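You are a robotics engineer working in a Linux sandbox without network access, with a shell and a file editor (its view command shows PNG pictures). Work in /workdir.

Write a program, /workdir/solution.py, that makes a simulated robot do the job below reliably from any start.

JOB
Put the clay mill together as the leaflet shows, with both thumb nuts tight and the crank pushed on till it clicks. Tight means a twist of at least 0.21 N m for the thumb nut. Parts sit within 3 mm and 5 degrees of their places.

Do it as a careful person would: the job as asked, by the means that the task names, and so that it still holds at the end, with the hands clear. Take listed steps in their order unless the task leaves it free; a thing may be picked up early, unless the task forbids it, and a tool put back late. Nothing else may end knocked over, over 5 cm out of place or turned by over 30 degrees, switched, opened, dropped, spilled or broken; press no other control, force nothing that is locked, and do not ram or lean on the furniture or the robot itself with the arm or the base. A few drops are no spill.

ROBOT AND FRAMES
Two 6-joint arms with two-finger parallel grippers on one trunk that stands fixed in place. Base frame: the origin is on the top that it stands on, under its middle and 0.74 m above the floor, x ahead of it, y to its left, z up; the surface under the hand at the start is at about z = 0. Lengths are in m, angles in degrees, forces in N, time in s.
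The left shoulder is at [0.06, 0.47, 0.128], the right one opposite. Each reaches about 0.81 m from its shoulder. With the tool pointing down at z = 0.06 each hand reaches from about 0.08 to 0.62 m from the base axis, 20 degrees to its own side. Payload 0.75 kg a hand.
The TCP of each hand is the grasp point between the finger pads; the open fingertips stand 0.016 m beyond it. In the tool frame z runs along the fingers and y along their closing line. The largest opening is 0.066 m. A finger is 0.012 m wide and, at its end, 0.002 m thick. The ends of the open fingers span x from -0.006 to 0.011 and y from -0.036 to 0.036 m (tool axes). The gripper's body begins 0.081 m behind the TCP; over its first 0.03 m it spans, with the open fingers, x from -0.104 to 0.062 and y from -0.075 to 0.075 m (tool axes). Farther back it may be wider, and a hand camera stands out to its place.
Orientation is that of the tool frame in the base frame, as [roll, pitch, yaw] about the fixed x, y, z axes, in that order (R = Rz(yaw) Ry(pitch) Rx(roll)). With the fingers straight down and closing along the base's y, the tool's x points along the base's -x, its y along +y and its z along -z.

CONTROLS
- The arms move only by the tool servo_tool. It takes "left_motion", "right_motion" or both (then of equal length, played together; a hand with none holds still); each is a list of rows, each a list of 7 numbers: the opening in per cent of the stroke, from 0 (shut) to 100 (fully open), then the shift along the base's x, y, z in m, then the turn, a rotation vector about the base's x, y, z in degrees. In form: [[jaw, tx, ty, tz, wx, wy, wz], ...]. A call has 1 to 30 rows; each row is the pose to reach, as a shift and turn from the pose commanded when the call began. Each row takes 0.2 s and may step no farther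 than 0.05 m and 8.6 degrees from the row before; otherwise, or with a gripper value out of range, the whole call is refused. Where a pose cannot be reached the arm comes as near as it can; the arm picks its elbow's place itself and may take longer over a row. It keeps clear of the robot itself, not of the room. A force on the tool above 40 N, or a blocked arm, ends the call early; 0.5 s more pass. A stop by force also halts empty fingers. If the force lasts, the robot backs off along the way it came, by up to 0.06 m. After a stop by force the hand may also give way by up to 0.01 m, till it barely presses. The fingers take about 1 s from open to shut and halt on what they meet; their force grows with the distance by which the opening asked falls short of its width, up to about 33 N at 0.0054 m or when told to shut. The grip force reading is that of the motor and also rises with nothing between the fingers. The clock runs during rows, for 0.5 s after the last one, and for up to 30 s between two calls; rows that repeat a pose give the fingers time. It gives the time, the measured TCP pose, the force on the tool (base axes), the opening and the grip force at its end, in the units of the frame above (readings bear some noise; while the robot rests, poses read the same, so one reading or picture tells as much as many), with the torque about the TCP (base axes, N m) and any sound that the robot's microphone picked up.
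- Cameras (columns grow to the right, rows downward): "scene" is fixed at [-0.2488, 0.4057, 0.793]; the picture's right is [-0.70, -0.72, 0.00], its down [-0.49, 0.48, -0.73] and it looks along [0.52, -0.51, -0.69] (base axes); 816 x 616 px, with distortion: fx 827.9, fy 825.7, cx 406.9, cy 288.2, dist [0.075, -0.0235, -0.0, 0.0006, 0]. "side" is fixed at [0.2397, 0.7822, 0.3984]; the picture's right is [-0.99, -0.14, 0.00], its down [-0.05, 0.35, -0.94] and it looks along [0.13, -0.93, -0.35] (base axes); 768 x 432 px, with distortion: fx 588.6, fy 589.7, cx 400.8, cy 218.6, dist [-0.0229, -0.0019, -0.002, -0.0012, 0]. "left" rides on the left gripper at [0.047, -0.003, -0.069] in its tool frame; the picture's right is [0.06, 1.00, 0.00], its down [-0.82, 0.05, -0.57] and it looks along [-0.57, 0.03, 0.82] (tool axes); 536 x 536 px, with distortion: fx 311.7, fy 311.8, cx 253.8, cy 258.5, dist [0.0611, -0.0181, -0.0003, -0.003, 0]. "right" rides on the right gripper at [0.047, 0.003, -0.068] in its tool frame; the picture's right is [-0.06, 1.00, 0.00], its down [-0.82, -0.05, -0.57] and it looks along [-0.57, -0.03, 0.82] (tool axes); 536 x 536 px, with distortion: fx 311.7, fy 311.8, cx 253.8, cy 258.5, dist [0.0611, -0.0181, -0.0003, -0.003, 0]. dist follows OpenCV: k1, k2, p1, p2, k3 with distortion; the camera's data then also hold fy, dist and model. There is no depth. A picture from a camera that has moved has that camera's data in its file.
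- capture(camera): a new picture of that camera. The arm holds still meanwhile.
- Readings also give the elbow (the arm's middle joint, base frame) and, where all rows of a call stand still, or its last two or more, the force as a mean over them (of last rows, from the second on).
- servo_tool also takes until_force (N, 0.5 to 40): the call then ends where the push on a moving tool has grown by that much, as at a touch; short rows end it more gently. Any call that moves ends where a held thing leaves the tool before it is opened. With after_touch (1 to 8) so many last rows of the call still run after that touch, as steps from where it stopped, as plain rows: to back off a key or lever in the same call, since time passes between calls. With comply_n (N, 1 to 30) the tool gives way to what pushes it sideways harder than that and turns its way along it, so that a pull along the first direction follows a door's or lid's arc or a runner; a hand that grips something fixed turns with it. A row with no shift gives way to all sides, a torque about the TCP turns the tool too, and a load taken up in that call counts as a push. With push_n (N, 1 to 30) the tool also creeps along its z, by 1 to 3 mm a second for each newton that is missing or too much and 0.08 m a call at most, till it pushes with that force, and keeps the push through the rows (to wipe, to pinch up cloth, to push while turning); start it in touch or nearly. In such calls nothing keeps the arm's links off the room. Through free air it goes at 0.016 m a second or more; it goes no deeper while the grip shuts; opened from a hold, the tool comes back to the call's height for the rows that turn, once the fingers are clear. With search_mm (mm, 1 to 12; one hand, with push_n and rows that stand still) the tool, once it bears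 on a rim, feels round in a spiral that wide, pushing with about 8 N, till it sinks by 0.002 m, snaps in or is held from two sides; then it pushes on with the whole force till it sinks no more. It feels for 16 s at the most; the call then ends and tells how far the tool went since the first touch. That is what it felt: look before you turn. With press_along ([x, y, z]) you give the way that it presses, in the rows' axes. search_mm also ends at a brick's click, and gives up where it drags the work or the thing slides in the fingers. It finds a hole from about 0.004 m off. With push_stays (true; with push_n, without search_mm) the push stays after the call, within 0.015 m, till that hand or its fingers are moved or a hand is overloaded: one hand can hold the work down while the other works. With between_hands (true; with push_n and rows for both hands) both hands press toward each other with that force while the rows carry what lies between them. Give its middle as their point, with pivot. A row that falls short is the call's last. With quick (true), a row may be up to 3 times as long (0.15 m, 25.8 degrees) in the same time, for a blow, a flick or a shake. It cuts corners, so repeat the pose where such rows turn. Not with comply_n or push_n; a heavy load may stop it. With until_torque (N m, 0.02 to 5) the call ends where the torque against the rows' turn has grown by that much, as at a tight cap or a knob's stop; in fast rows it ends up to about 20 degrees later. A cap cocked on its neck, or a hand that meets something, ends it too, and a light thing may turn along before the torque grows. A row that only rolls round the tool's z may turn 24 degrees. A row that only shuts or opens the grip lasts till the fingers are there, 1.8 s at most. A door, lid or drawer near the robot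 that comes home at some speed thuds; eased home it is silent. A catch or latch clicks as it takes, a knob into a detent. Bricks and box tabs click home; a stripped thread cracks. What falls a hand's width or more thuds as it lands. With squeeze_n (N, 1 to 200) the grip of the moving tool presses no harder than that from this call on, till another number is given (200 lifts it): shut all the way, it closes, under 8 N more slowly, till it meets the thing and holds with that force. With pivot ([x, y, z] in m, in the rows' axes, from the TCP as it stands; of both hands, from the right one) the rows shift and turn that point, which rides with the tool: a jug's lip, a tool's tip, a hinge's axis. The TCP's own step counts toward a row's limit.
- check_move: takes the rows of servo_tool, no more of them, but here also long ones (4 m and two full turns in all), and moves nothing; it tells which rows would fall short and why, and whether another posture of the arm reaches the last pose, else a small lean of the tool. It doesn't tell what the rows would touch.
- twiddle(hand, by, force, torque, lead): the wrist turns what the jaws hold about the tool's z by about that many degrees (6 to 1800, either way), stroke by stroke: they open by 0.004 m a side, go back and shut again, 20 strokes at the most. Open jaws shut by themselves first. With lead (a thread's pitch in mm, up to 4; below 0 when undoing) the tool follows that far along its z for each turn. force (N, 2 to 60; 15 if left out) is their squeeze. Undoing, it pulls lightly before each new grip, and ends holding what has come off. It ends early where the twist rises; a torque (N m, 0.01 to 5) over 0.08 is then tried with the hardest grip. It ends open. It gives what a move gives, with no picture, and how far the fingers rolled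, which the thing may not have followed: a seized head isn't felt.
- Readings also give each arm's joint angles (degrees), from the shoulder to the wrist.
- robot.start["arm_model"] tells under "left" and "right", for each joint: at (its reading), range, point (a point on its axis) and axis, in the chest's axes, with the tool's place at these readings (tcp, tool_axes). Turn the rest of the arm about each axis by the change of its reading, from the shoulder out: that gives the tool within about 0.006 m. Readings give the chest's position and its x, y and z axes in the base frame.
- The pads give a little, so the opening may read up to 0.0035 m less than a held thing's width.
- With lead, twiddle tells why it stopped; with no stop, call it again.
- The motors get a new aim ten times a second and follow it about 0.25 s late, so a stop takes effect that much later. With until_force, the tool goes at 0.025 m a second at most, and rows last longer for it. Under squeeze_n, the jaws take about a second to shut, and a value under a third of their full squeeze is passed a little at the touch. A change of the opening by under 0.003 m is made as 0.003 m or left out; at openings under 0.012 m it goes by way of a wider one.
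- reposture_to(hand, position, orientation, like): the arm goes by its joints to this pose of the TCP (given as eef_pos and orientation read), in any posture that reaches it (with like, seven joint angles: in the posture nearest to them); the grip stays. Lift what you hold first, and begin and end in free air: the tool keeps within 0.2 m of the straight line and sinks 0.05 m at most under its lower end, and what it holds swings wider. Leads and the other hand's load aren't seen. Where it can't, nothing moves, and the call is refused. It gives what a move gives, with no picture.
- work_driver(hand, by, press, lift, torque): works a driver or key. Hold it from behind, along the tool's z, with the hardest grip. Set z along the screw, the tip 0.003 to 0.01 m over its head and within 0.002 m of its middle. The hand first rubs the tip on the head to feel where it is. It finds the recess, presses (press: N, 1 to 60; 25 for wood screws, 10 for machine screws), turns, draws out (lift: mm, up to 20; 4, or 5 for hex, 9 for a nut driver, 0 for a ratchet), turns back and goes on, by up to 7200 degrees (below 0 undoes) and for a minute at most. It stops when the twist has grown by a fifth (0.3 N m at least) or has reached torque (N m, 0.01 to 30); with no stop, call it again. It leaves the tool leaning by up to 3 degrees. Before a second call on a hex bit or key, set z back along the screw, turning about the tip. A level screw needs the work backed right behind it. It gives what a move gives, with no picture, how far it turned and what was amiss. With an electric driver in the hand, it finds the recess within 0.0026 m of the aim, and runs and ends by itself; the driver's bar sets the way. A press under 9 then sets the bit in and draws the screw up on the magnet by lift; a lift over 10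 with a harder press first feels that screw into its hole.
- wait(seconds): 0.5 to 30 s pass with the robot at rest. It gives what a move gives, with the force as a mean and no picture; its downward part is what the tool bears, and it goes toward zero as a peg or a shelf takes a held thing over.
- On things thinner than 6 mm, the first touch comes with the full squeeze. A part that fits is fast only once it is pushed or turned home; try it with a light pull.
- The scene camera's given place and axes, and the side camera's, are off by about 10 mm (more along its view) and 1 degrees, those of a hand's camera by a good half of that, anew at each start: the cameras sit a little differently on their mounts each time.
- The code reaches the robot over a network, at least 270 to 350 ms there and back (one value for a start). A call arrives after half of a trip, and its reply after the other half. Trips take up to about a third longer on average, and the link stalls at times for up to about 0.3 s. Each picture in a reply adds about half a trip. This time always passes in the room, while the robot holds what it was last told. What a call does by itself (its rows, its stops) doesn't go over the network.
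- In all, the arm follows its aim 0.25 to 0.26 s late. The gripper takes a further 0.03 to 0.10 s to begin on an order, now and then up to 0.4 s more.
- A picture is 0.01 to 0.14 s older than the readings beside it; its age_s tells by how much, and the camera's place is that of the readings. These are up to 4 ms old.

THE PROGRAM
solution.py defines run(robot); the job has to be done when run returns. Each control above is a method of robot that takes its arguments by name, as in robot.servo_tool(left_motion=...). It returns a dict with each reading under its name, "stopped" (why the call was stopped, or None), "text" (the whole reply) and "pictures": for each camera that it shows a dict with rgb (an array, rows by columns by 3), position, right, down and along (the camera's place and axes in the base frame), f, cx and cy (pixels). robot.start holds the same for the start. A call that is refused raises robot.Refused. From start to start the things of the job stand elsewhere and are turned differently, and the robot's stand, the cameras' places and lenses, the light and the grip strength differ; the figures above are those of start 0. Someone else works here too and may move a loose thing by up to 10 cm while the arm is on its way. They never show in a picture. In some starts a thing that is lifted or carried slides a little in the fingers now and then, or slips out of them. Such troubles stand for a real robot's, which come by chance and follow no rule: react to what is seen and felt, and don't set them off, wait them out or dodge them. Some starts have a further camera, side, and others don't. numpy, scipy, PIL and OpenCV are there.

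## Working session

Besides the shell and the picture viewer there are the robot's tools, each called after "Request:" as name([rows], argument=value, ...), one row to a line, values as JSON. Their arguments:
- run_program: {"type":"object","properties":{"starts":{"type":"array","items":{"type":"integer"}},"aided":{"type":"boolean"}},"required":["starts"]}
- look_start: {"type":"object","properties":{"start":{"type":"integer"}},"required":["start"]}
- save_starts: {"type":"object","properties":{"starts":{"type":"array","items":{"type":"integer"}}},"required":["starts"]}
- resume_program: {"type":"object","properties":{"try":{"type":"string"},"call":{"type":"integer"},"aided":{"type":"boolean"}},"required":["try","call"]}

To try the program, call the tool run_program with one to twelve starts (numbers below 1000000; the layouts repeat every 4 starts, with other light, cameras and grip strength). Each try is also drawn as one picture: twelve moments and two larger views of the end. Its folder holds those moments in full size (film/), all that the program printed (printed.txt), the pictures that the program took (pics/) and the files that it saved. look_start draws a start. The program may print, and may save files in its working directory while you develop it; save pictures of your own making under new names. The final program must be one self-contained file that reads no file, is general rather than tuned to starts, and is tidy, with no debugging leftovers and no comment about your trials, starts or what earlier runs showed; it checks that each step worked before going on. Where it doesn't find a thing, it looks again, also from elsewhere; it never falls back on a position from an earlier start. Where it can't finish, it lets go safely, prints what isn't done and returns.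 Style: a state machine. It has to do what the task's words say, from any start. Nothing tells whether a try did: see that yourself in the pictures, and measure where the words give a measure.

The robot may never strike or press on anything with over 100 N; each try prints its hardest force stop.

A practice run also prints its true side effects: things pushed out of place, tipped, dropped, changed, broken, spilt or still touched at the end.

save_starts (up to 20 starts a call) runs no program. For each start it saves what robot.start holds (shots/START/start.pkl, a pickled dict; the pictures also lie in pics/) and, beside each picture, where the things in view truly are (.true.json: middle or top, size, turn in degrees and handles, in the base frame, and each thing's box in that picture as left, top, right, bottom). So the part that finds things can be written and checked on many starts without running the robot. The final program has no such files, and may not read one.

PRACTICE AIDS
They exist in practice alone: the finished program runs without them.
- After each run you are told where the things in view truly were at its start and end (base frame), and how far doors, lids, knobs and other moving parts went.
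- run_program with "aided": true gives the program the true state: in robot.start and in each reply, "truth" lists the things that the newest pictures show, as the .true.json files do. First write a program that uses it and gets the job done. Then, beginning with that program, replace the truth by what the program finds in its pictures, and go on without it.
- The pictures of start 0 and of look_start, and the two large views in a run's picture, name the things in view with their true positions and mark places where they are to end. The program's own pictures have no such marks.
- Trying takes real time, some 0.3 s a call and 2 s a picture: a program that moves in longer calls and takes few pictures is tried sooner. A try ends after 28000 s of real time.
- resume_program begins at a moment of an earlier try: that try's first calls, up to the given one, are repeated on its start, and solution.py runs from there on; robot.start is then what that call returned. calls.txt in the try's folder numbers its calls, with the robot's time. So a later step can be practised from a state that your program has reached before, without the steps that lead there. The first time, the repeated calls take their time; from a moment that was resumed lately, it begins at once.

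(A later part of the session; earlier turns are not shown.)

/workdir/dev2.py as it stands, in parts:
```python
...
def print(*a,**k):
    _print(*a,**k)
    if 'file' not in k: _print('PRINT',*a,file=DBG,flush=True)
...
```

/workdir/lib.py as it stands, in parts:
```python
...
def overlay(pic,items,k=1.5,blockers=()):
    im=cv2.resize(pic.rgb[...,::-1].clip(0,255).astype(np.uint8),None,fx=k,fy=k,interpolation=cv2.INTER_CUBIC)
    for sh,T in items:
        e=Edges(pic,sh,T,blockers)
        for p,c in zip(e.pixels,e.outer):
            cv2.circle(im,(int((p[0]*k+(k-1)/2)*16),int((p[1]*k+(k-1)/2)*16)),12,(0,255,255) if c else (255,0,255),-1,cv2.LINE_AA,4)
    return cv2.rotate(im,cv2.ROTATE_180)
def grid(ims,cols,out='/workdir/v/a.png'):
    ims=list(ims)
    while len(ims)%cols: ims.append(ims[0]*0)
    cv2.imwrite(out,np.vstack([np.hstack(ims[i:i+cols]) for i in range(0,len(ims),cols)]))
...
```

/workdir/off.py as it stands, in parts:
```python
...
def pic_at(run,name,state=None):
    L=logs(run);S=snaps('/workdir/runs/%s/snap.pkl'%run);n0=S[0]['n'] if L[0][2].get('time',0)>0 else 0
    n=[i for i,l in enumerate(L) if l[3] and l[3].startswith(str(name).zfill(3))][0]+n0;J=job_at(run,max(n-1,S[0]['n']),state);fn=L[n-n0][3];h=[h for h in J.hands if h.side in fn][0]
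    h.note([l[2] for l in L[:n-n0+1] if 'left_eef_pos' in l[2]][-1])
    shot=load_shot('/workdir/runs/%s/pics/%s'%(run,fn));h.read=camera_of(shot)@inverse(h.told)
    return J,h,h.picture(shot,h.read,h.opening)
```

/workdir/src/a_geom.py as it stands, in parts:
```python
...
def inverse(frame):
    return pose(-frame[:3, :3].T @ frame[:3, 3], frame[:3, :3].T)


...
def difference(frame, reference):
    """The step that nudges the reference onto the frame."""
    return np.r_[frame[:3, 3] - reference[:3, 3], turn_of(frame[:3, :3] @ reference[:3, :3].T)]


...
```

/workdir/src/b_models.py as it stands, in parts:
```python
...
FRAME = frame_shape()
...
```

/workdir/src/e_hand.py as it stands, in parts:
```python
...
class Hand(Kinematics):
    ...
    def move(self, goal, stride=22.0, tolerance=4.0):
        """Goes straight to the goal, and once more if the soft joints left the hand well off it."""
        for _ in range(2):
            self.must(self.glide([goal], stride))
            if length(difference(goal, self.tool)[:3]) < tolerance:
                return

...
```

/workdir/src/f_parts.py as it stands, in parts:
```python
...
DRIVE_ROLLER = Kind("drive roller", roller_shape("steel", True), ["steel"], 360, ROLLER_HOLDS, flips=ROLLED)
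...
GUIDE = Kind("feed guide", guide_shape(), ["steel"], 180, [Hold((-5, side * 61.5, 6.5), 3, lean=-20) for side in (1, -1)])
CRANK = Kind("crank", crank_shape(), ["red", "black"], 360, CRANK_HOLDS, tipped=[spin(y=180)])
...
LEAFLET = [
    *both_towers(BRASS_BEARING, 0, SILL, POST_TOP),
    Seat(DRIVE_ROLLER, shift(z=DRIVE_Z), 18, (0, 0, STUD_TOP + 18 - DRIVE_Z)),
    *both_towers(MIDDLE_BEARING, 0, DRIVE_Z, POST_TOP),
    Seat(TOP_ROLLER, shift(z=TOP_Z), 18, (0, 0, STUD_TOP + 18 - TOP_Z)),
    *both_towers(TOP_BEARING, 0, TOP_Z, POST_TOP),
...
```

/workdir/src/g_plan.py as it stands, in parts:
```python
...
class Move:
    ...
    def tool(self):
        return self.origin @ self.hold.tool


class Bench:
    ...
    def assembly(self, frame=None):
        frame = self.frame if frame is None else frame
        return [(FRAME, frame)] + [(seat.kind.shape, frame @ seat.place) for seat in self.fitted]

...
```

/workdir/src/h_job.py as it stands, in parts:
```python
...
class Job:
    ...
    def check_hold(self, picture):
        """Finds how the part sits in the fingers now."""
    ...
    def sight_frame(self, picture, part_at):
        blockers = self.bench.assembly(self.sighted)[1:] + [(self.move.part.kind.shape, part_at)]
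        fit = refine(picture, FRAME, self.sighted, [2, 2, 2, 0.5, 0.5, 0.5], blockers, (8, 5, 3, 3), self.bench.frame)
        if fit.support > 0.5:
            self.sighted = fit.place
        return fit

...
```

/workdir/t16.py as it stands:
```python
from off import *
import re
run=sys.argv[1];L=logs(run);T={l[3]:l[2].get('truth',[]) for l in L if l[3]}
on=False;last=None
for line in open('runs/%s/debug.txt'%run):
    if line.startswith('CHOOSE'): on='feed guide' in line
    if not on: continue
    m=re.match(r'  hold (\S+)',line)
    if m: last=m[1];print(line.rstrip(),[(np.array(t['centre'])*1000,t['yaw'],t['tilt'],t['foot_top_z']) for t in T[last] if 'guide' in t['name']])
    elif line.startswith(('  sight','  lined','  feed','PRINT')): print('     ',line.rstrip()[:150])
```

```bash
cd /workdir; export OPENBLAS_NUM_THREADS=1; cat > t17.py <<'E'
from off import *
ims=[]
for n in (1179,1193):
    J,h,p=pic_at('017_start22',n,'INSERT');J.hand=h
    J.check_hold(p);J.sight_frame(p,h.tool@J.held)
    ims.append(overlay(p,[(GUIDE.shape,h.tool@J.held),(FRAME,J.sighted)],1.6,J.bench.assembly(J.sighted)[1:]))
grid(ims,2)
E
python t17.py
```

```text
(no output)
```

View /workdir/v/a.png

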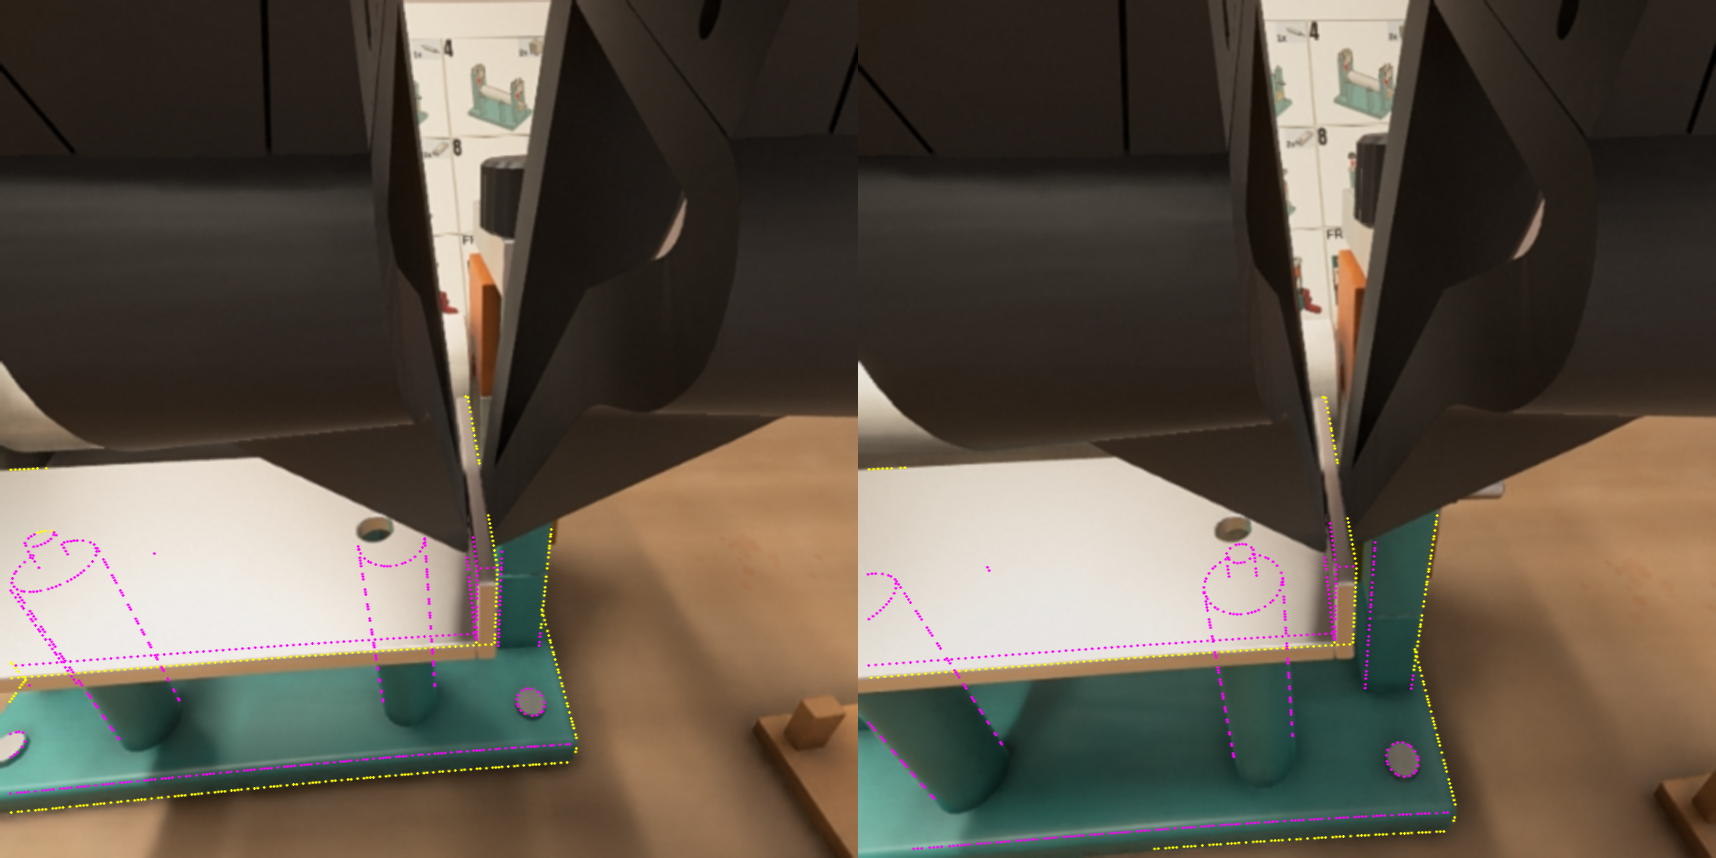

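```bash
cd /workdir; export OPENBLAS_NUM_THREADS=1; python t16.py 017_start26 | cut -c1-190| sed -n 28,62p; echo; python t16.py 017_start21 | cut -c1-190 | sed -n 28,60p
```

```text
        feed to 3.8 -> 5.77 n 1209 [ 0.31  1.22  5.78  0.17  0.03 -0.4 ] F [0.6 5.2 6.5]
        feed to 0.3 -> 5.96 n 1214 [ 0.77  1.8   5.97  0.67 -0.3  -0.52] F [1.  4.2 9.2]
      PRINT Setback at feed guide, in INSERT: it doesn't go into its seat
  hold 1300_right 0.87 0.31 open 2.1 [ -4.2    0.32   7.27  -4.24 -13.23  -0.4 ] [(array([ 436., -342.,   72.]), -61.0, 13, [0.055, 0.089])]
        feed to -1.0 -> -3.61 n 1230 [-0.53  0.89 -3.61  0.14  0.1  -0.07] F [-1.1 -0.9  0.6]
  hold 1325_right 0.6 0.3 open 2.1 [-0.99  0.05  2.65  0.22  0.92 -0.07] [(array([ 434., -339.,   64.]), -61.0, 0, [0.055, 0.073])]
  hold 1332_right 0.7 0.3 open 2.1 [-2.13 -0.04  3.26 -0.12 -3.33 -0.31] [(array([209., -13., 121.]), -90.0, 1, [0.111, 0.131])]
        sight 0.83 0.19 frame [-0.72  0.85  0.84  0.01 -0.2  -0.  ] off [-19.33  -3.42  27.44  -0.12  -3.94   0.32]
  hold 1334_right 0.7 0.3 open 2.1 [-2.65 -0.09  3.95 -0.4  -5.17 -0.37] [(array([206., -11., 112.]), -91.0, 3, [0.101, 0.123])]
        sight 0.77 0.17 frame [-0.05  0.7   1.37  0.16  0.54 -0.17] off [-22.74  -1.87  16.27  -0.27  -2.85  -0.04]
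        lined (0, 0) [-0.85  0.24 11.08  0.13  0.1  -0.12] [ 0.8  1.9 -1.8]
        feed to 3.8 -> 7.71 n 1269 [ 1.47  2.69  7.71  0.98 -0.43 -0.05] F [0.3 2.2 6.5]
  hold 1348_right 0.72 0.35 open 2.1 [ -4.44  -0.3    3.84  -1.11 -15.36  -0.09] [(array([230., -10., 109.]), -91.0, 6, [0.097, 0.122])]
        sight 0.52 0.19 frame [-0.77  1.07  4.21  0.31  0.11 -0.52] off [ 3.05 -0.95 11.26  0.55 -9.9   0.04]
        lined (0, 0) [ 0.86 -0.9  15.13 -0.03  0.01 -0.15] [-1.9 -4.1  5.2]
        feed to 3.8 -> 5.12 n 1285 [-1.53  3.84  5.14  0.69 -0.42 -0.19] F [1.  3.6 8.1]
        feed to 0.3 -> 2.1 n 1300 [-2.88  5.68  2.13  1.08 -0.42  0.17] F [1.1 6.7 6.2]
        sight 0.47 0.2 frame [-0.77  1.07  4.21  0.31  0.11 -0.52]
        sight 0.58 0.07 frame [-0.14  0.44  0.99  0.04 -0.07 -0.03]
        sight 0.99 0.05 frame [-0.11  0.54  0.47  0.11 -0.15  0.11]
      PRINT Setback at feed guide, in VERIFY: it isn't in its seat
      PRINT Setback at feed guide, in GRASP: the fingers don't get down beside it
      PRINT Setback at feed guide, in GRASP: the fingers don't get down beside it
      PRINT Setback at feed guide, in GRASP: the fingers don't get down beside it
      PRINT Setback at feed guide, in GRASP: the fingers don't get down beside it
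      PRINT Setback at feed guide, in GRASP: the fingers don't get down beside it
      PRINT Setback at feed guide, in GRASP: the fingers don't get down beside it
      PRINT Setback at feed guide, in GRASP: the right arm stopped on its way: stopped in row 3 (right hand): the force on the tool passed its limit at 43 N
      PRINT Setback at feed guide, in GRASP: the fingers don't get down beside it
      PRINT Setback at feed guide, in GRASP: the fingers don't get down beside it
      PRINT Setback at feed guide, in GRASP: the fingers don't get down beside it
      PRINT Setback at feed guide, in GRASP: the right arm stopped on its way: stopped in row 4 (right hand): the force on the tool passed its limit at 43 N
      PRINT Not done: feed guide, crank
      PRINT calls 2084 time 5076.1 cpu 283

        feed to 0.3 -> 5.62 n 1168 [ 2.3   1.64  5.62  1.02 -0.43 -0.25] F [1.6 3.4 7.9]
      PRINT Setback at feed guide, in INSERT: it doesn't go into its seat
      PRINT Setback at feed guide, in SET_DOWN: the right arm stopped on its way: stopped in row 11 (right hand): the held thing left the tool; the commande
  hold 1305_right 0.57 0.34 open 2.1 [-2.15  0.16  4.29 -1.22 -2.77  0.17] [(array([ 443., -340.,   64.]), -85.0, 0, [0.055, 0.073])]
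  hold 1315_right 0.71 0.35 open 2.1 [-2.33 -0.33  4.39  0.52 -4.16  0.14] [(array([207., -11., 129.]), 89.0, 3, [0.118, 0.141])]
        sight 0.78 0.22 frame [-0.13 -0.    0.44  0.18  0.15  0.03] off [-21.39  -1.54  33.78  -1.48  -1.67  -0.55]
  hold 1317_right 0.69 0.35 open 2.1 [-2.66 -0.52  4.6   1.04 -5.68  0.35] [(array([207.,  -9., 115.]), 90.0, 4, [0.104, 0.127])]
        sight 0.76 0.2 frame [-0.01 -0.05  0.42  0.11  0.2  -0.05] off [-21.2    0.7   19.6   -0.09  -1.59  -0.46]
        lined (0, 0) [ 1.77  0.6  11.76  0.08  0.08 -0.3 ] [-0.3  1.8 -2.2]
        feed to 3.8 -> 8.27 n 1254 [ 3.64  3.18  8.26  0.93 -0.18 -0.38] F [1.2 1.9 7.6]
  hold 1332_right 0.68 0.36 open 2.1 [ -4.03  -0.58   4.04   0.48 -13.37   0.35] [(array([231.,  -9., 111.]), 90.0, 6, [0.099, 0.123])]
        sight 0.62 0.21 frame [-0.2   0.1   2.71  0.25  0.18 -0.38] off [ 3.72  0.38 13.45  0.26 -7.52 -0.01]
        lined (0, 0) [-1.06  0.36 12.78 -0.05  0.19 -0.05] [-2.  -3.7 -1.1]
        feed to 3.8 -> 7.25 n 1267 [-1.6   2.13  7.26  0.14  0.14 -0.43] F [1.2 5.6 7.1]
  hold 1345_right 0.77 0.36 open 2.1 [ -4.61  -0.67   4.18   1.59 -17.37   0.26] [(array([227., -10., 112.]), 90.0, 14, [0.097, 0.128])]
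        sight 0.81 0.18 frame [ 1.15  0.27  0.34 -0.06  0.14 -0.66] off [-2.15 -0.94 16.65 -1.54 -3.65  0.2 ]
        lined (0.9, 0) [-5.86  3.47 19.01  0.93  0.02 -0.13] [-9.4 -1.  10.8]
        feed to 3.8 -> 12.26 n 1282 [-7.34  6.56 12.27  1.31 -0.16 -0.32] F [-1.4  0.5  4.7]
  hold 1360_right 0.74 0.36 open 2.1 [ -4.67  -0.43   4.5    0.49 -16.9    0.37] [(array([221.,  -4., 109.]), 90.0, 16, [0.091, 0.127])]
        sight 0.87 0.16 frame [ 0.09 -0.57  0.54  0.02 -0.19 -0.55] off [-8.04  5.87 11.51  1.56  0.93  0.47]
        lined (-0.9, 0) [-5.62  0.62 10.57 -0.38  0.35 -0.07] [-15.7  -2.   -4.2]
        feed to 3.8 -> 11.13 n 1297 [-5.17  1.2  11.11 -0.08  0.16  0.15] F [0.2 3.  4.1]
  hold 1375_right 0.76 0.36 open 2.1 [ -4.46  -0.63   3.99   1.25 -17.45   0.24] [(array([223.,  -9., 111.]), 90.0, 15, [0.094, 0.127])]
        sight 0.86 0.16 frame [ 1.17 -0.87  0.35  0.06  0.13 -0.55] off [-6.63  0.51 14.51 -1.27 -0.63  0.6 ]
        lined (0, 0.9) [-5.97  2.41 17.    0.16  0.55 -0.82] [-29.  -12.9  10.9]
      PRINT Setback at feed guide, in INSERT: the right arm stopped on its way: stopped in row 5 (right hand): the force on the tool passed its limit at 41 
  hold 1390_right 0.78 0.35 open 2.1 [ -4.91  -0.05   9.35  -1.45 -13.38   0.02] [(array([ 443., -319.,   69.]), 121.0, 15, [0.053, 0.086])]
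        feed to -1.0 -> -2.9 n 1319 [-0.23  1.27 -2.9  -0.01 -0.06 -0.01] F [-1.8 -0.1  0.5]
  hold 1413_right 0.63 0.33 open 2.1 [ 4.84  0.44 -2.69 -0.11  1.01  0.28] [(array([ 441., -320.,   63.]), 120.0, 0, [0.054, 0.072])]
  hold 1419_right 0.66 0.34 open 2.1 [  2.74   0.4   -0.79  -0.24 -11.16   0.44] [(array([211., -10., 118.]), 90.0, 1, [0.108, 0.128])]
        sight 0.81 0.21 frame [-0.48  0.52  0.93 -0.18 -0.08 -0.11] off [-18.95  -0.72  28.81   0.52 -11.85  -0.21]
  hold 1422_right 0.79 0.33 open 2.1 [6.09 0.27 0.78 0.4  0.25 0.34] [(array([210., -10., 109.]), 90.0, 12, [0.094, 0.123])]
        sight 0.85 0.06 frame [-0.16  0.35  0.24 -0.03  0.03  0.04] off [-24.72  -0.03  16.98  -0.46  11.47   0.08]
```

```bash
cd /workdir; awk '/CHOOSE.*crank/{f=1} f' runs/017_start21/debug.txt | cut -c1-150 | head -75
```

```text
CHOOSE n=1361 t=3511 crank right
  chose 0.2s right [ 428. -133.   10.] ease 37.73 lean 0.0 yaw 77 w 19.4 spot []
APPROACH n=1362 t=3511 crank right
  again 1444_right GRASP [ 427.81 -132.98   10.  ] -12.74 score 0.58
GRASP n=1368 t=3526 crank right
  there 1446_right [ 427.85 -132.84   10.  ] -12.77 support 0.92
  hold 1455_right 0.73 0.37 open 18.5 [-0.1   0.45 -5.64 -0.02 -4.97 -0.94]
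CARRY n=1379 t=3556 crank right
  hold 1464_right 0.73 0.37 open 18.5 [ 0.09  0.54 -6.45 -0.15 -5.25 -1.  ]
  sight 0.88 0.17 frame [-0.1   0.75 -0.98  0.12 -0.02  0.15] off [ -0.9  -41.94   4.2    0.42  -0.29  -0.02]
INSERT n=1389 t=3574 crank right
  hold 1466_right 0.73 0.37 open 18.5 [ 0.11  0.56 -6.34 -0.44 -5.25 -1.12]
  sight 0.9 0.15 frame [-0.02  0.64 -0.89  0.07 -0.02  0.16] off [ -1.24 -26.3   -1.92   0.15   0.12   0.04]
  lined (0, 0) [ -0.45 -17.53   0.38  -0.27   0.38   0.48] [-0.3 -0.5  0.4]
  feed to 10.0 -> 12.91 n 1409 [  4.24 -12.95  -2.63  -1.02   0.85   0.96] F [ 0.9 -4.4  2.4]
  hold 1489_right 0.76 0.42 open 18.8 [ 0.77  1.22 -5.26 -0.47 -0.26 -1.25]
  sight 0.95 0.14 frame [-0.02  0.29 -0.2  -0.02  0.04  0.11] off [  2.88 -24.34  -5.43  -5.91   0.77   0.99]
  lined (0, 0) [  0.61 -18.74   1.92   0.29  -0.21  -0.19] [ 0.3  0.6 -0.4]
  feed to 10.0 -> 13.74 n 1422 [  3.31 -13.78   2.07  -0.28  -0.14   1.02] F [ 1.4 -3.7  1.7]
  hold 1502_right 0.79 0.42 open 18.6 [ 0.31  0.81 -5.03 -0.32  0.25 -0.62]
  sight 0.92 0.12 frame [ 0.14 -0.74  0.65 -0.04  0.14  0.15] off [  4.01 -21.87  -0.11  -0.51  -0.14  -0.35]
  lined (0.9, 0) [  0.2  -19.63   1.92   0.31   0.22   0.07] [-0.9 -0.7 -0.1]
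  feed to 10.0 -> 11.54 n 1448 [  4.79 -11.59  -1.58  -0.69   0.36   0.68] F [ 0.7 -5.1  1. ]
  feed to -2.0 -> 11.49 n 1450 [  4.91 -11.54  -1.46  -0.69   0.27   0.98] F [ 0.1 -7.1 -0.4]
  hold 1531_right 0.79 0.42 open 18.6 [ 0.82  1.07 -5.57 -0.84  1.05 -0.89]
  sight 0.92 0.11 frame [-0.   -0.86  0.48 -0.07  0.07  0.2 ] off [  4.38 -23.4   -2.52  -1.07   1.11   0.53]
  lined (-0.9, 0) [ -0.49 -19.79   2.     0.29   0.05   0.05] [ 0.1  1.1 -1.2]
  feed to 10.0 -> 12.71 n 1471 [  2.65 -12.73   1.37  -0.21  -0.02   0.75] F [ 0.4 -3.7  2.1]
  hold 1552_right 0.79 0.43 open 18.5 [ 0.62  0.87 -6.16 -1.31  1.09 -0.55]
  sight 0.94 0.16 frame [ 0.02 -0.2   0.17 -0.03  0.01  0.2 ] off [  1.89 -22.98   1.28  -0.08   0.75  -0.08]
  lined (0, 0.9) [ -0.17 -19.77   1.07   0.26  -0.13  -0.14] [ 2.1  3.7 -1.2]
  feed to 10.0 -> 14.06 n 1490 [  1.29 -14.07   4.06   0.22  -0.75   0.33] F [-1.  -3.9  2.5]
  hold 1570_right 0.79 0.42 open 18.3 [ 0.23  0.49 -6.54 -1.93  1.45 -0.05]
  sight 0.92 0.16 frame [-0.16  0.15 -0.69  0.06 -0.07  0.19] off [  0.39 -22.06   1.41  -0.53   0.35  -0.29]
  lined (0, -0.9) [  0.35 -20.26  -0.82   0.19  -0.25  -0.38] [ 1.7  1.6 -0.7]
  feed to 10.0 -> 13.14 n 1511 [  2.5  -13.17   1.7    0.09  -0.35   0.12] F [-0.6 -3.1  1.5]
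PRINT Setback at crank, in INSERT: it doesn't go into its seat
RECOVER n=1514 t=3958 crank right
SET_DOWN n=1517 t=3963 crank right
  hold 1602_right 0.72 0.43 open 18.5 [-0.02  0.27 -6.86 -2.12  1.28  0.25]
  feed to -1.0 -> 2.53 n 1530 [ 1.11 -0.18  2.53 -0.   -0.12  0.03] F [0.9 0.8 5.3]
CHOOSE n=1534 t=4004 crank right
  chose 0.0s right [ 429. -133.   10.] ease 31.72 lean 0.0 yaw 77 w 19.4 spot []
APPROACH n=1535 t=4004 crank right
  again 1617_right GRASP [ 428.16 -133.62   10.  ] -13.22 score 0.55
GRASP n=1539 t=4009 crank right
  there 1620_right [ 427.9  -133.59   10.  ] -13.13 support 0.9
  hold 1628_right 0.83 0.38 open 18.5 [-0.92  0.46  0.06  0.2   2.34 -0.2 ]
CARRY n=1550 t=4036 crank right
  hold 1635_right 0.8 0.38 open 18.3 [-1.35  0.09  0.83  0.58  2.45  0.29]
  sight 0.91 0.19 frame [-0.08  0.54 -0.78  0.06 -0.03  0.16] off [ -0.22 -40.59   5.86   0.52  -0.84  -0.25]
INSERT n=1558 t=4053 crank right
  hold 1637_right 0.81 0.38 open 18.3 [-1.38  0.03  1.27  1.03  2.63  0.36]
  sight 0.92 0.18 frame [-0.14  0.22 -0.57  0.03 -0.03  0.18] off [ -0.58 -26.76  -0.15  -0.34  -0.59  -0.39]
  lined (0, 0) [ -0.52 -19.13  -2.15  -0.31  -0.01   0.01] [ 1.5  2.2 -1.2]
  feed to 10.0 -> 13.27 n 1573 [  1.72 -13.29  -0.3   -0.53  -0.2    0.39] F [-0.3 -5.   2.3]
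  hold 1654_right 0.82 0.38 open 18.3 [-1.14  0.2   1.64  1.46  2.45  0.07]
  sight 0.89 0.18 frame [ 0.08  0.14 -0.27 -0.02 -0.    0.19] off [ -1.7  -22.3   -4.97  -0.53  -0.21   0.43]
  lined (0, 0) [  0.2  -19.7    0.04  -0.06  -0.07  -0.09] [ 1.8  1.5 -0.5]
  feed to 10.0 -> 13.57 n 1583 [  3.61 -13.6    2.84  -0.08  -0.47   0.38] F [-1.8 -4.7  1.4]
  hold 1665_right 0.82 0.38 open 18.5 [-0.94  0.3   1.95  1.84  2.63 -0.04]
  sight 0.91 0.18 frame [-0.11 -0.27 -0.01 -0.02  0.04  0.2 ] off [  0.71 -20.98  -0.78  -0.33  -0.37   0.08]
  lined (0.9, 0) [  0.71 -20.98  -0.78  -0.33  -0.37   0.08] [ 4.5  3.8 -1.2]
  feed to 10.0 -> 9.99 n 1605 [ 0.17 -9.99  4.02  0.12 -0.73  0.2 ] F [-4.2 -3.6 -0.7]
  feed to -2.0 -> 3.27 n 1620 [ 0.42 -3.28  3.87  0.08 -0.85  0.29] F [-6.  -4.6  4.4]
RELEASE n=1620 t=4247 crank right
VERIFY n=1624 t=4255 crank right
  sight 0.93 0.33 frame [-0.01  0.26  0.12 -0.15  0.04  0.15]
  seat 1704_right [0. 0. 0. 0. 0. 0.] 0.0 0.0
  sight 0.92 0.19 frame [-0.7  -0.24  0.25  0.32 -0.12 -0.06]
  seat 1712_right [0. 0. 0. 0. 0. 0.] 0.0 0.0
  sight 0.9 0.18 frame [ 0.5  -0.37 -0.12  0.43  0.14  0.11]
  seat 1720_right [0. 0. 0. 0. 0. 0.] 0.0 0.0
PRINT Setback at crank, in VERIFY: it isn't in its seat
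RECOVER n=1641 t=4286 crank right
```

```bash
cd /workdir; export OPENBLAS_NUM_THREADS=1; cat > t17.py <<'E'
from off import *
ims=[]
for run,n in (('017_start21',1489),('017_start21',1654),('017_start21',1665),('017_start22',1384)):
    J,h,p=pic_at(run,n,'INSERT');J.hand=h
    J.check_hold(p);J.sight_frame(p,h.tool@J.held)
    print(n,difference(inverse(J.sighted)@h.tool@J.held,J.move.seat.place),[(t['name'],t['centre'],t['yaw'],t['tilt'],t['foot_top_z']) for l in J.L if l[3] and l[3].startswith(str(n)) for t in l[2]['truth'] if t['name'] in('crank','drive roller')])
    im=overlay(p,[(CRANK.shape,h.tool@J.held),(DRIVE_ROLLER.shape,J.sighted@LEAFLET[2].place)],2.2,[(FRAME,J.sighted)])
    ims.append(im[520:1120,150:1000])
grid(ims,2)
E
python t17.py
```

```text
1489 [  2.89 -24.37  -5.54  -6.     0.61   0.97] [('drive roller', [0.28, -0.02, 0.072], 0.0, 90, [0.051, 0.093]), ('crank', [0.307, -0.168, 0.068], 1.0, 87, [0.056, 0.08])]
1654 [ -1.72 -22.33  -4.62  -0.49   0.28   0.45] [('drive roller', [0.28, -0.02, 0.072], 0.0, 90, [0.051, 0.093]), ('crank', [0.302, -0.167, 0.064], 1.0, 93, [0.05, 0.078])]
1665 [  0.71 -20.93  -0.02  -0.25   0.62   0.07] [('drive roller', [0.28, -0.02, 0.072], 0.0, 90, [0.051, 0.093]), ('crank', [0.304, -0.166, 0.068], 0.0, 93, [0.054, 0.083])]
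1384 [  0.24 -25.32  -0.99   0.22   0.26   0.  ] [('drive roller', [0.28, -0.022, 0.072], 0.0, 90, [0.051, 0.093]), ('crank', [0.304, -0.17, 0.069], 0.0, 93, [0.057, 0.081])]
```

View /workdir/v/a.png

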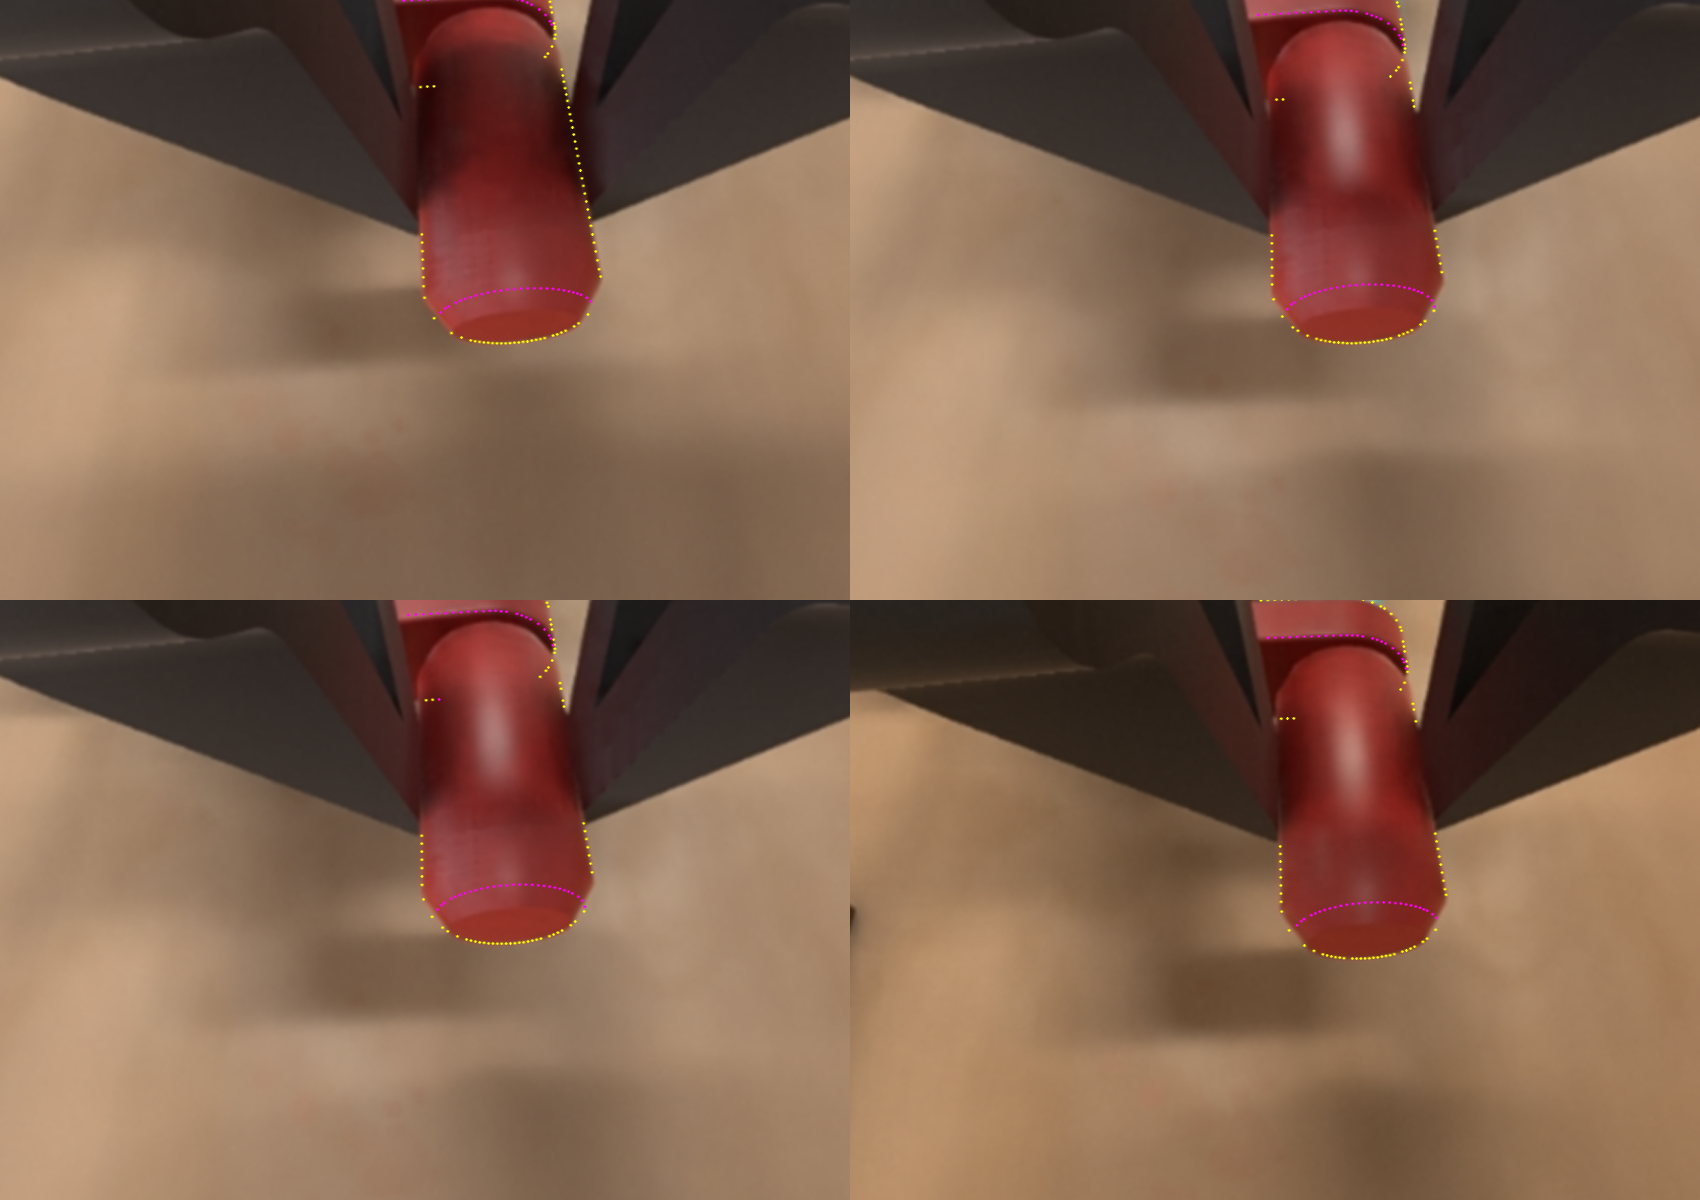

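```bash
cd /workdir; export OPENBLAS_NUM_THREADS=1; sed -i 's/,2.2,\[(FRAME/,1.3,[(FRAME/; s/ims.append(im\[520:1120,150:1000\])/ims.append(im[:520])/' t17.py; python t17.py >/dev/null
```

```text
(no output)
```

View /workdir/v/a.png

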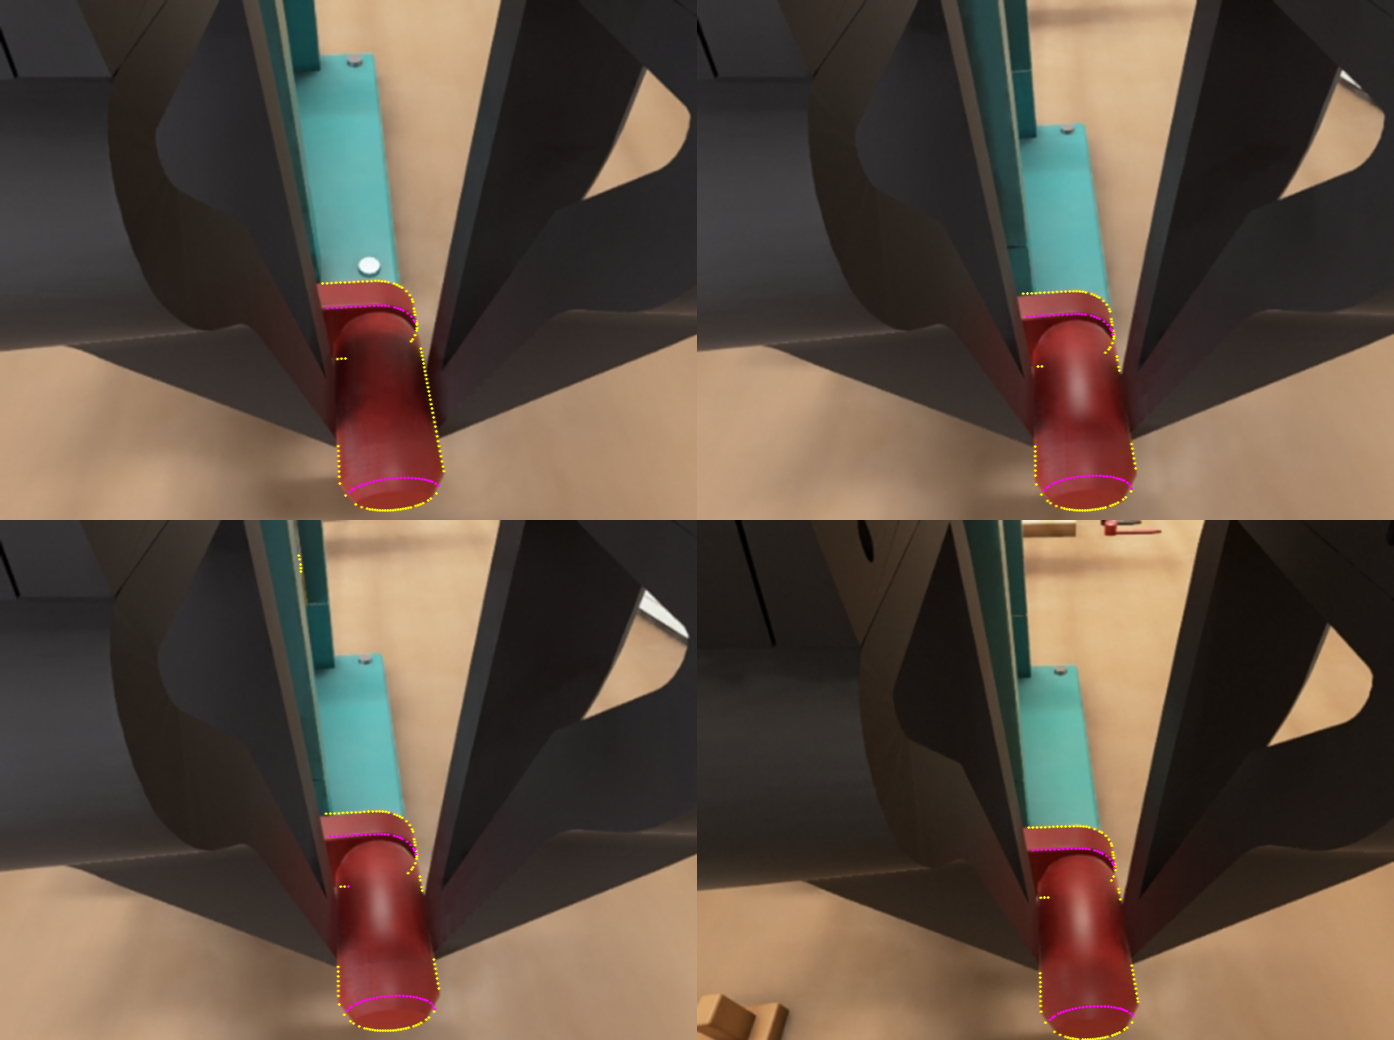

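```bash
cd /workdir; grep -n "CRANK" bak/src_014/*.py | cut -c1-220; for r in runs/014_start* runs/015* runs/016*; do echo == $r; awk '/CHOOSE.*crank/{f=1} f' $r/debug.txt | grep -E "hold|lined|feed|PRINT|seat|heard" | cut -c1-130 | head -14; done; for s in 23 24 25 27; do echo == $s; awk '/CHOOSE.*crank/{f=1} f' runs/017_start$s/debug.txt | grep -E "hold|lined|feed|PRINT|seat|heard|STRAI" | cut -c1-130 | head -24; done
```

```text
bak/src_014/f_parts.py:50:CRANK = Kind("crank", crank_shape(), ["red", "black"], 360, [Hold((46, -42, 0), 19.4, spin(z=90), depth=6)])
bak/src_014/f_parts.py:51:LARGE = [DRIVE_ROLLER, TOP_ROLLER, GUIDE, CRANK]
bak/src_014/f_parts.py:80:    Seat(CRANK, shift(0, SHAFT_END + 15, DRIVE_Z), 15, (0, -40, 0), out=(0, -1, 0)),
bak/src_014/h_job.py:344:                if seat.kind is CRANK:
== runs/014_start0
== runs/014_start1
== runs/014_start2
PRINT Setback at crank, in GRASP: the fingers don't get down beside it
PRINT Setback at crank, in GRASP: the fingers don't get down beside it
PRINT Setback at crank, in GRASP: the fingers don't get down beside it
PRINT Setback at crank, in GRASP: the fingers don't get down beside it
PRINT Setback at crank, in GRASP: the fingers don't get down beside it
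PRINT Setback at crank, in GRASP: the fingers don't get down beside it
PRINT Setback at crank, in GRASP: the fingers don't get down beside it
PRINT Setback at crank, in GRASP: the fingers don't get down beside it
PRINT Setback at crank, in GRASP: the fingers don't get down beside it
PRINT Setback at crank, in CHOOSE: no hand can take it
PRINT Setback at crank, in CHOOSE: no hand can take it
PRINT Not done: crank
PRINT calls 1647 time 4141.0 cpu 126
== runs/014_start3
== runs/015_start2
PRINT Setback at crank, in GRASP: the fingers don't get down beside it
  hold 1552_right 0.83 0.39 open 18.5 [-0.12 -0.21  0.81 -0.34  1.99  0.35]
  hold 1555_right 0.84 0.4 open 18.5 [ 0.14 -0.09  0.73 -0.66  2.79  0.17]
  hold 1558_right 0.83 0.39 open 18.5 [-0.14 -0.28  0.32 -0.92  1.92  0.34]
  lined (0, 0) [  0.62 -18.17  -1.18  -0.09  -0.17   0.13] [-1.2  0.4 -1.3]
  feed to 10.0 -> 9.24 n 1488 [ 0.04 -9.24  0.36  0.03 -0.31  0.1 ] F [ 0.1 -2.4  1.3]
  feed to -2.0 -> 0.63 n 1495 [ 0.8  -0.63  0.39 -0.38 -0.32  0.85] F [-3.1 -8.1  4.5]
  hold 1575_right 0.84 0.39 open 18.5 [ 0.24  0.06  0.17 -1.13  2.16 -0.07]
   !![1523 servo_tool] ['heard: snap']
  seat 1622_right [ 0.84 -0.35  0.78  0.01  0.23  0.07] 0.79 1.0
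  seat 1751_left [ 0.44 -0.22  0.65  0.14 -0.05  0.06] 0.81 1.0
PRINT The clay mill is put together.
PRINT calls 1799 time 4351.0 cpu 5
== runs/016_start0
== 23
  hold 1391_right 0.83 0.39 open 18.4 [-0.87 -0.32 -2.81  0.49  2.05  0.46]
  hold 1394_right 0.82 0.39 open 18.4 [-0.85 -0.29 -3.12  0.2   1.93  0.42]
  hold 1397_right 0.83 0.39 open 18.4 [-0.84 -0.3  -3.26 -0.03  2.05  0.43]
  lined (0, 0) [ -0.19 -20.24  -1.97  -0.17   0.11   0.39] [ 2.7  1.6 -0.5]
  feed to 10.0 -> 10.45 n 1340 [  2.76 -10.48   1.4   -0.18  -0.26   0.61] F [-2.5 -4.9  2.5]
  feed to -2.0 -> 10.46 n 1342 [  2.67 -10.48   1.31  -0.18  -0.35   0.61] F [-4.2 -7.3  0.9]
  hold 1420_right 0.82 0.37 open 18.4 [-0.16  0.26 -3.46 -0.32  2.02 -0.36]
  lined (0, 0) [ -0.45 -19.95  -0.08   0.12  -0.1    0.07] [ 1.4  1.5 -1. ]
  feed to 10.0 -> 11.11 n 1355 [  1.56 -11.11   3.38   0.01  -0.38   0.6 ] F [-1.3 -3.   2.2]
  feed to -2.0 -> 11.06 n 1357 [  1.9  -11.07   2.92  -0.09  -0.46   0.4 ] F [-2.4 -4.   1.6]
  hold 1436_right 0.82 0.38 open 18.4 [-0.07  0.32 -3.46 -0.39  2.23 -0.4 ]
  lined (0.9, 0) [  0.44 -19.14   0.29   0.17   0.23  -0.2 ] [-1.6 -2.2 -0.9]
  feed to 10.0 -> 6.94 n 1369 [ 1.21 -6.96 -0.47 -0.03  0.39 -0.48] F [0.  0.3 0.7]
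  feed to -2.0 -> -2.86 n 1373 [ 2.12  2.84 -0.89 -0.42  0.53  0.35] F [-2.2 -5.9  1.5]
  seat 1453_right [ 0.25 -2.98 -0.39  1.12  0.15  1.37] 0.7 0.58
   !![1394 servo_tool] ['heard: snap']
  seat 1476_right [-0.36 -4.61  1.01 -0.63 -0.14 -0.43] 0.78 0.62
PRINT The clay mill is put together.
PRINT calls 1403 time 3516.0 cpu 204
== 24
  hold 1375_right 0.8 0.39 open 18.5 [-1.6  -0.34  0.4  -0.15  0.35  0.51]
  hold 1378_right 0.82 0.39 open 18.5 [-1.36 -0.22  0.27 -0.4   0.75  0.28]
  hold 1380_right 0.8 0.39 open 18.5 [-1.11 -0.19  0.16 -0.64  1.31  0.16]
  lined (0, 0) [  0.5  -17.84   0.04   0.28   0.01  -0.07] [-0.6  0.2 -1.4]
  feed to 10.0 -> 9.63 n 1310 [ 0.33 -9.63  0.24  0.02  0.11 -0.18] F [-1.2 -0.5 -0.4]
  feed to -2.0 -> 0.4 n 1317 [ 0.85 -0.39 -0.58 -0.37  0.41  0.52] F [-1.3 -4.7  2.1]
  seat 1398_right [ 0.29 -3.04 -0.59  1.97 -0.59  1.56] 0.55 0.61
   !![1338 servo_tool] ['heard: snap']
  seat 1419_right [ 0.33 -2.74  0.06 -0.74  0.24  0.1 ] 0.85 0.64
PRINT The clay mill is put together.
PRINT calls 1345 time 3339.6 cpu 171
== 25
  hold 1552_right 0.82 0.38 open 18.4 [ 0.27  0.37 -0.68 -0.13  2.2   0.13]
  hold 1559_right 0.81 0.42 open 18.4 [ 0.39  0.37 -0.84 -0.4   2.76  0.13]
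  hold 1561_right 0.81 0.41 open 18.4 [ 0.38  0.42 -1.04 -0.58  2.5   0.06]
  lined (0, 0) [  0.49 -17.43   0.43  -0.09   0.38  -0.04] [0.6 1.2 0.8]
  feed to 10.0 -> 14.24 n 1491 [  2.22 -14.25  -1.9   -0.69   0.4    0.36] F [-0.5 -3.6 -1.5]
  hold 1573_right 0.82 0.39 open 18.4 [ 0.52  0.54 -1.12 -0.71  2.51 -0.09]
  lined (0, 0) [ -0.79 -18.61   0.49  -0.14   0.22  -0.23] [0.2 0.1 0.2]
  feed to 10.0 -> 9.77 n 1503 [-0.15 -9.76  0.76 -0.28  0.19 -0.23] F [-1.4 -1.6 -0.5]
  feed to -2.0 -> 1.92 n 1508 [ 0.32 -1.92 -0.36 -0.88  0.2   0.77] F [-2.  -4.6  2.3]
  seat 1591_right [-0.23 -3.08  0.04  0.   -3.15 -0.05] 0.24 0.62
  seat 1599_right [ 0.99 -2.56  0.   -0.33 -2.92  0.76] 0.62 1.0
  seat 1606_right [ 0.52 -2.21 -0.15 -0.27 -4.98  1.38] 0.42 1.0
   !![1544 servo_tool] ['heard: snap']
  seat 1629_right [ 0.1  -2.86  0.28 -0.23 -0.1   0.18] 0.81 0.62
PRINT The clay mill is put together.
PRINT calls 1553 time 4036.0 cpu 180
== 27
  hold 1263_right 0.84 0.4 open 18.6 [-0.54  0.01 -3.61 -0.07  2.4   0.09]
  hold 1266_right 0.82 0.4 open 18.6 [-0.52  0.05 -3.98 -0.41  2.24  0.04]
  hold 1269_right 0.83 0.39 open 18.6 [-0.55  0.01 -4.19 -0.7   2.26  0.09]
  lined (0, 0) [  0.61 -17.74  -0.16  -0.37   0.01  -0.17] [-1.6 -0.6  0.3]
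  feed to 10.0 -> 9.18 n 1202 [ 1.18 -9.19 -0.9  -0.57 -0.05 -0.16] F [-0.3 -1.1 -1.5]
  feed to -2.0 -> -2.42 n 1206 [ 1.43  2.41 -0.38 -0.67 -0.01  0.07] F [-2.  -4.1 -0.8]
  seat 1284_right [-0.11 -7.22 -0.06  0.75 -5.01  1.3 ] 0.49 0.56
  seat 1292_right [ 0.18 -7.51 -0.36  4.17 -3.83  1.95] 0.83 1.0
  seat 1299_right [ 0.11 -8.47 -0.14  0.87  0.09  1.14] 0.37 1.0
   !![1244 servo_tool] ['heard: snap']
  seat 1324_right [ 0.01 -4.74  0.87 -0.63  0.46  0.09] 0.81 0.57
PRINT The clay mill is put together.
PRINT calls 1253 time 3203.8 cpu 149
```

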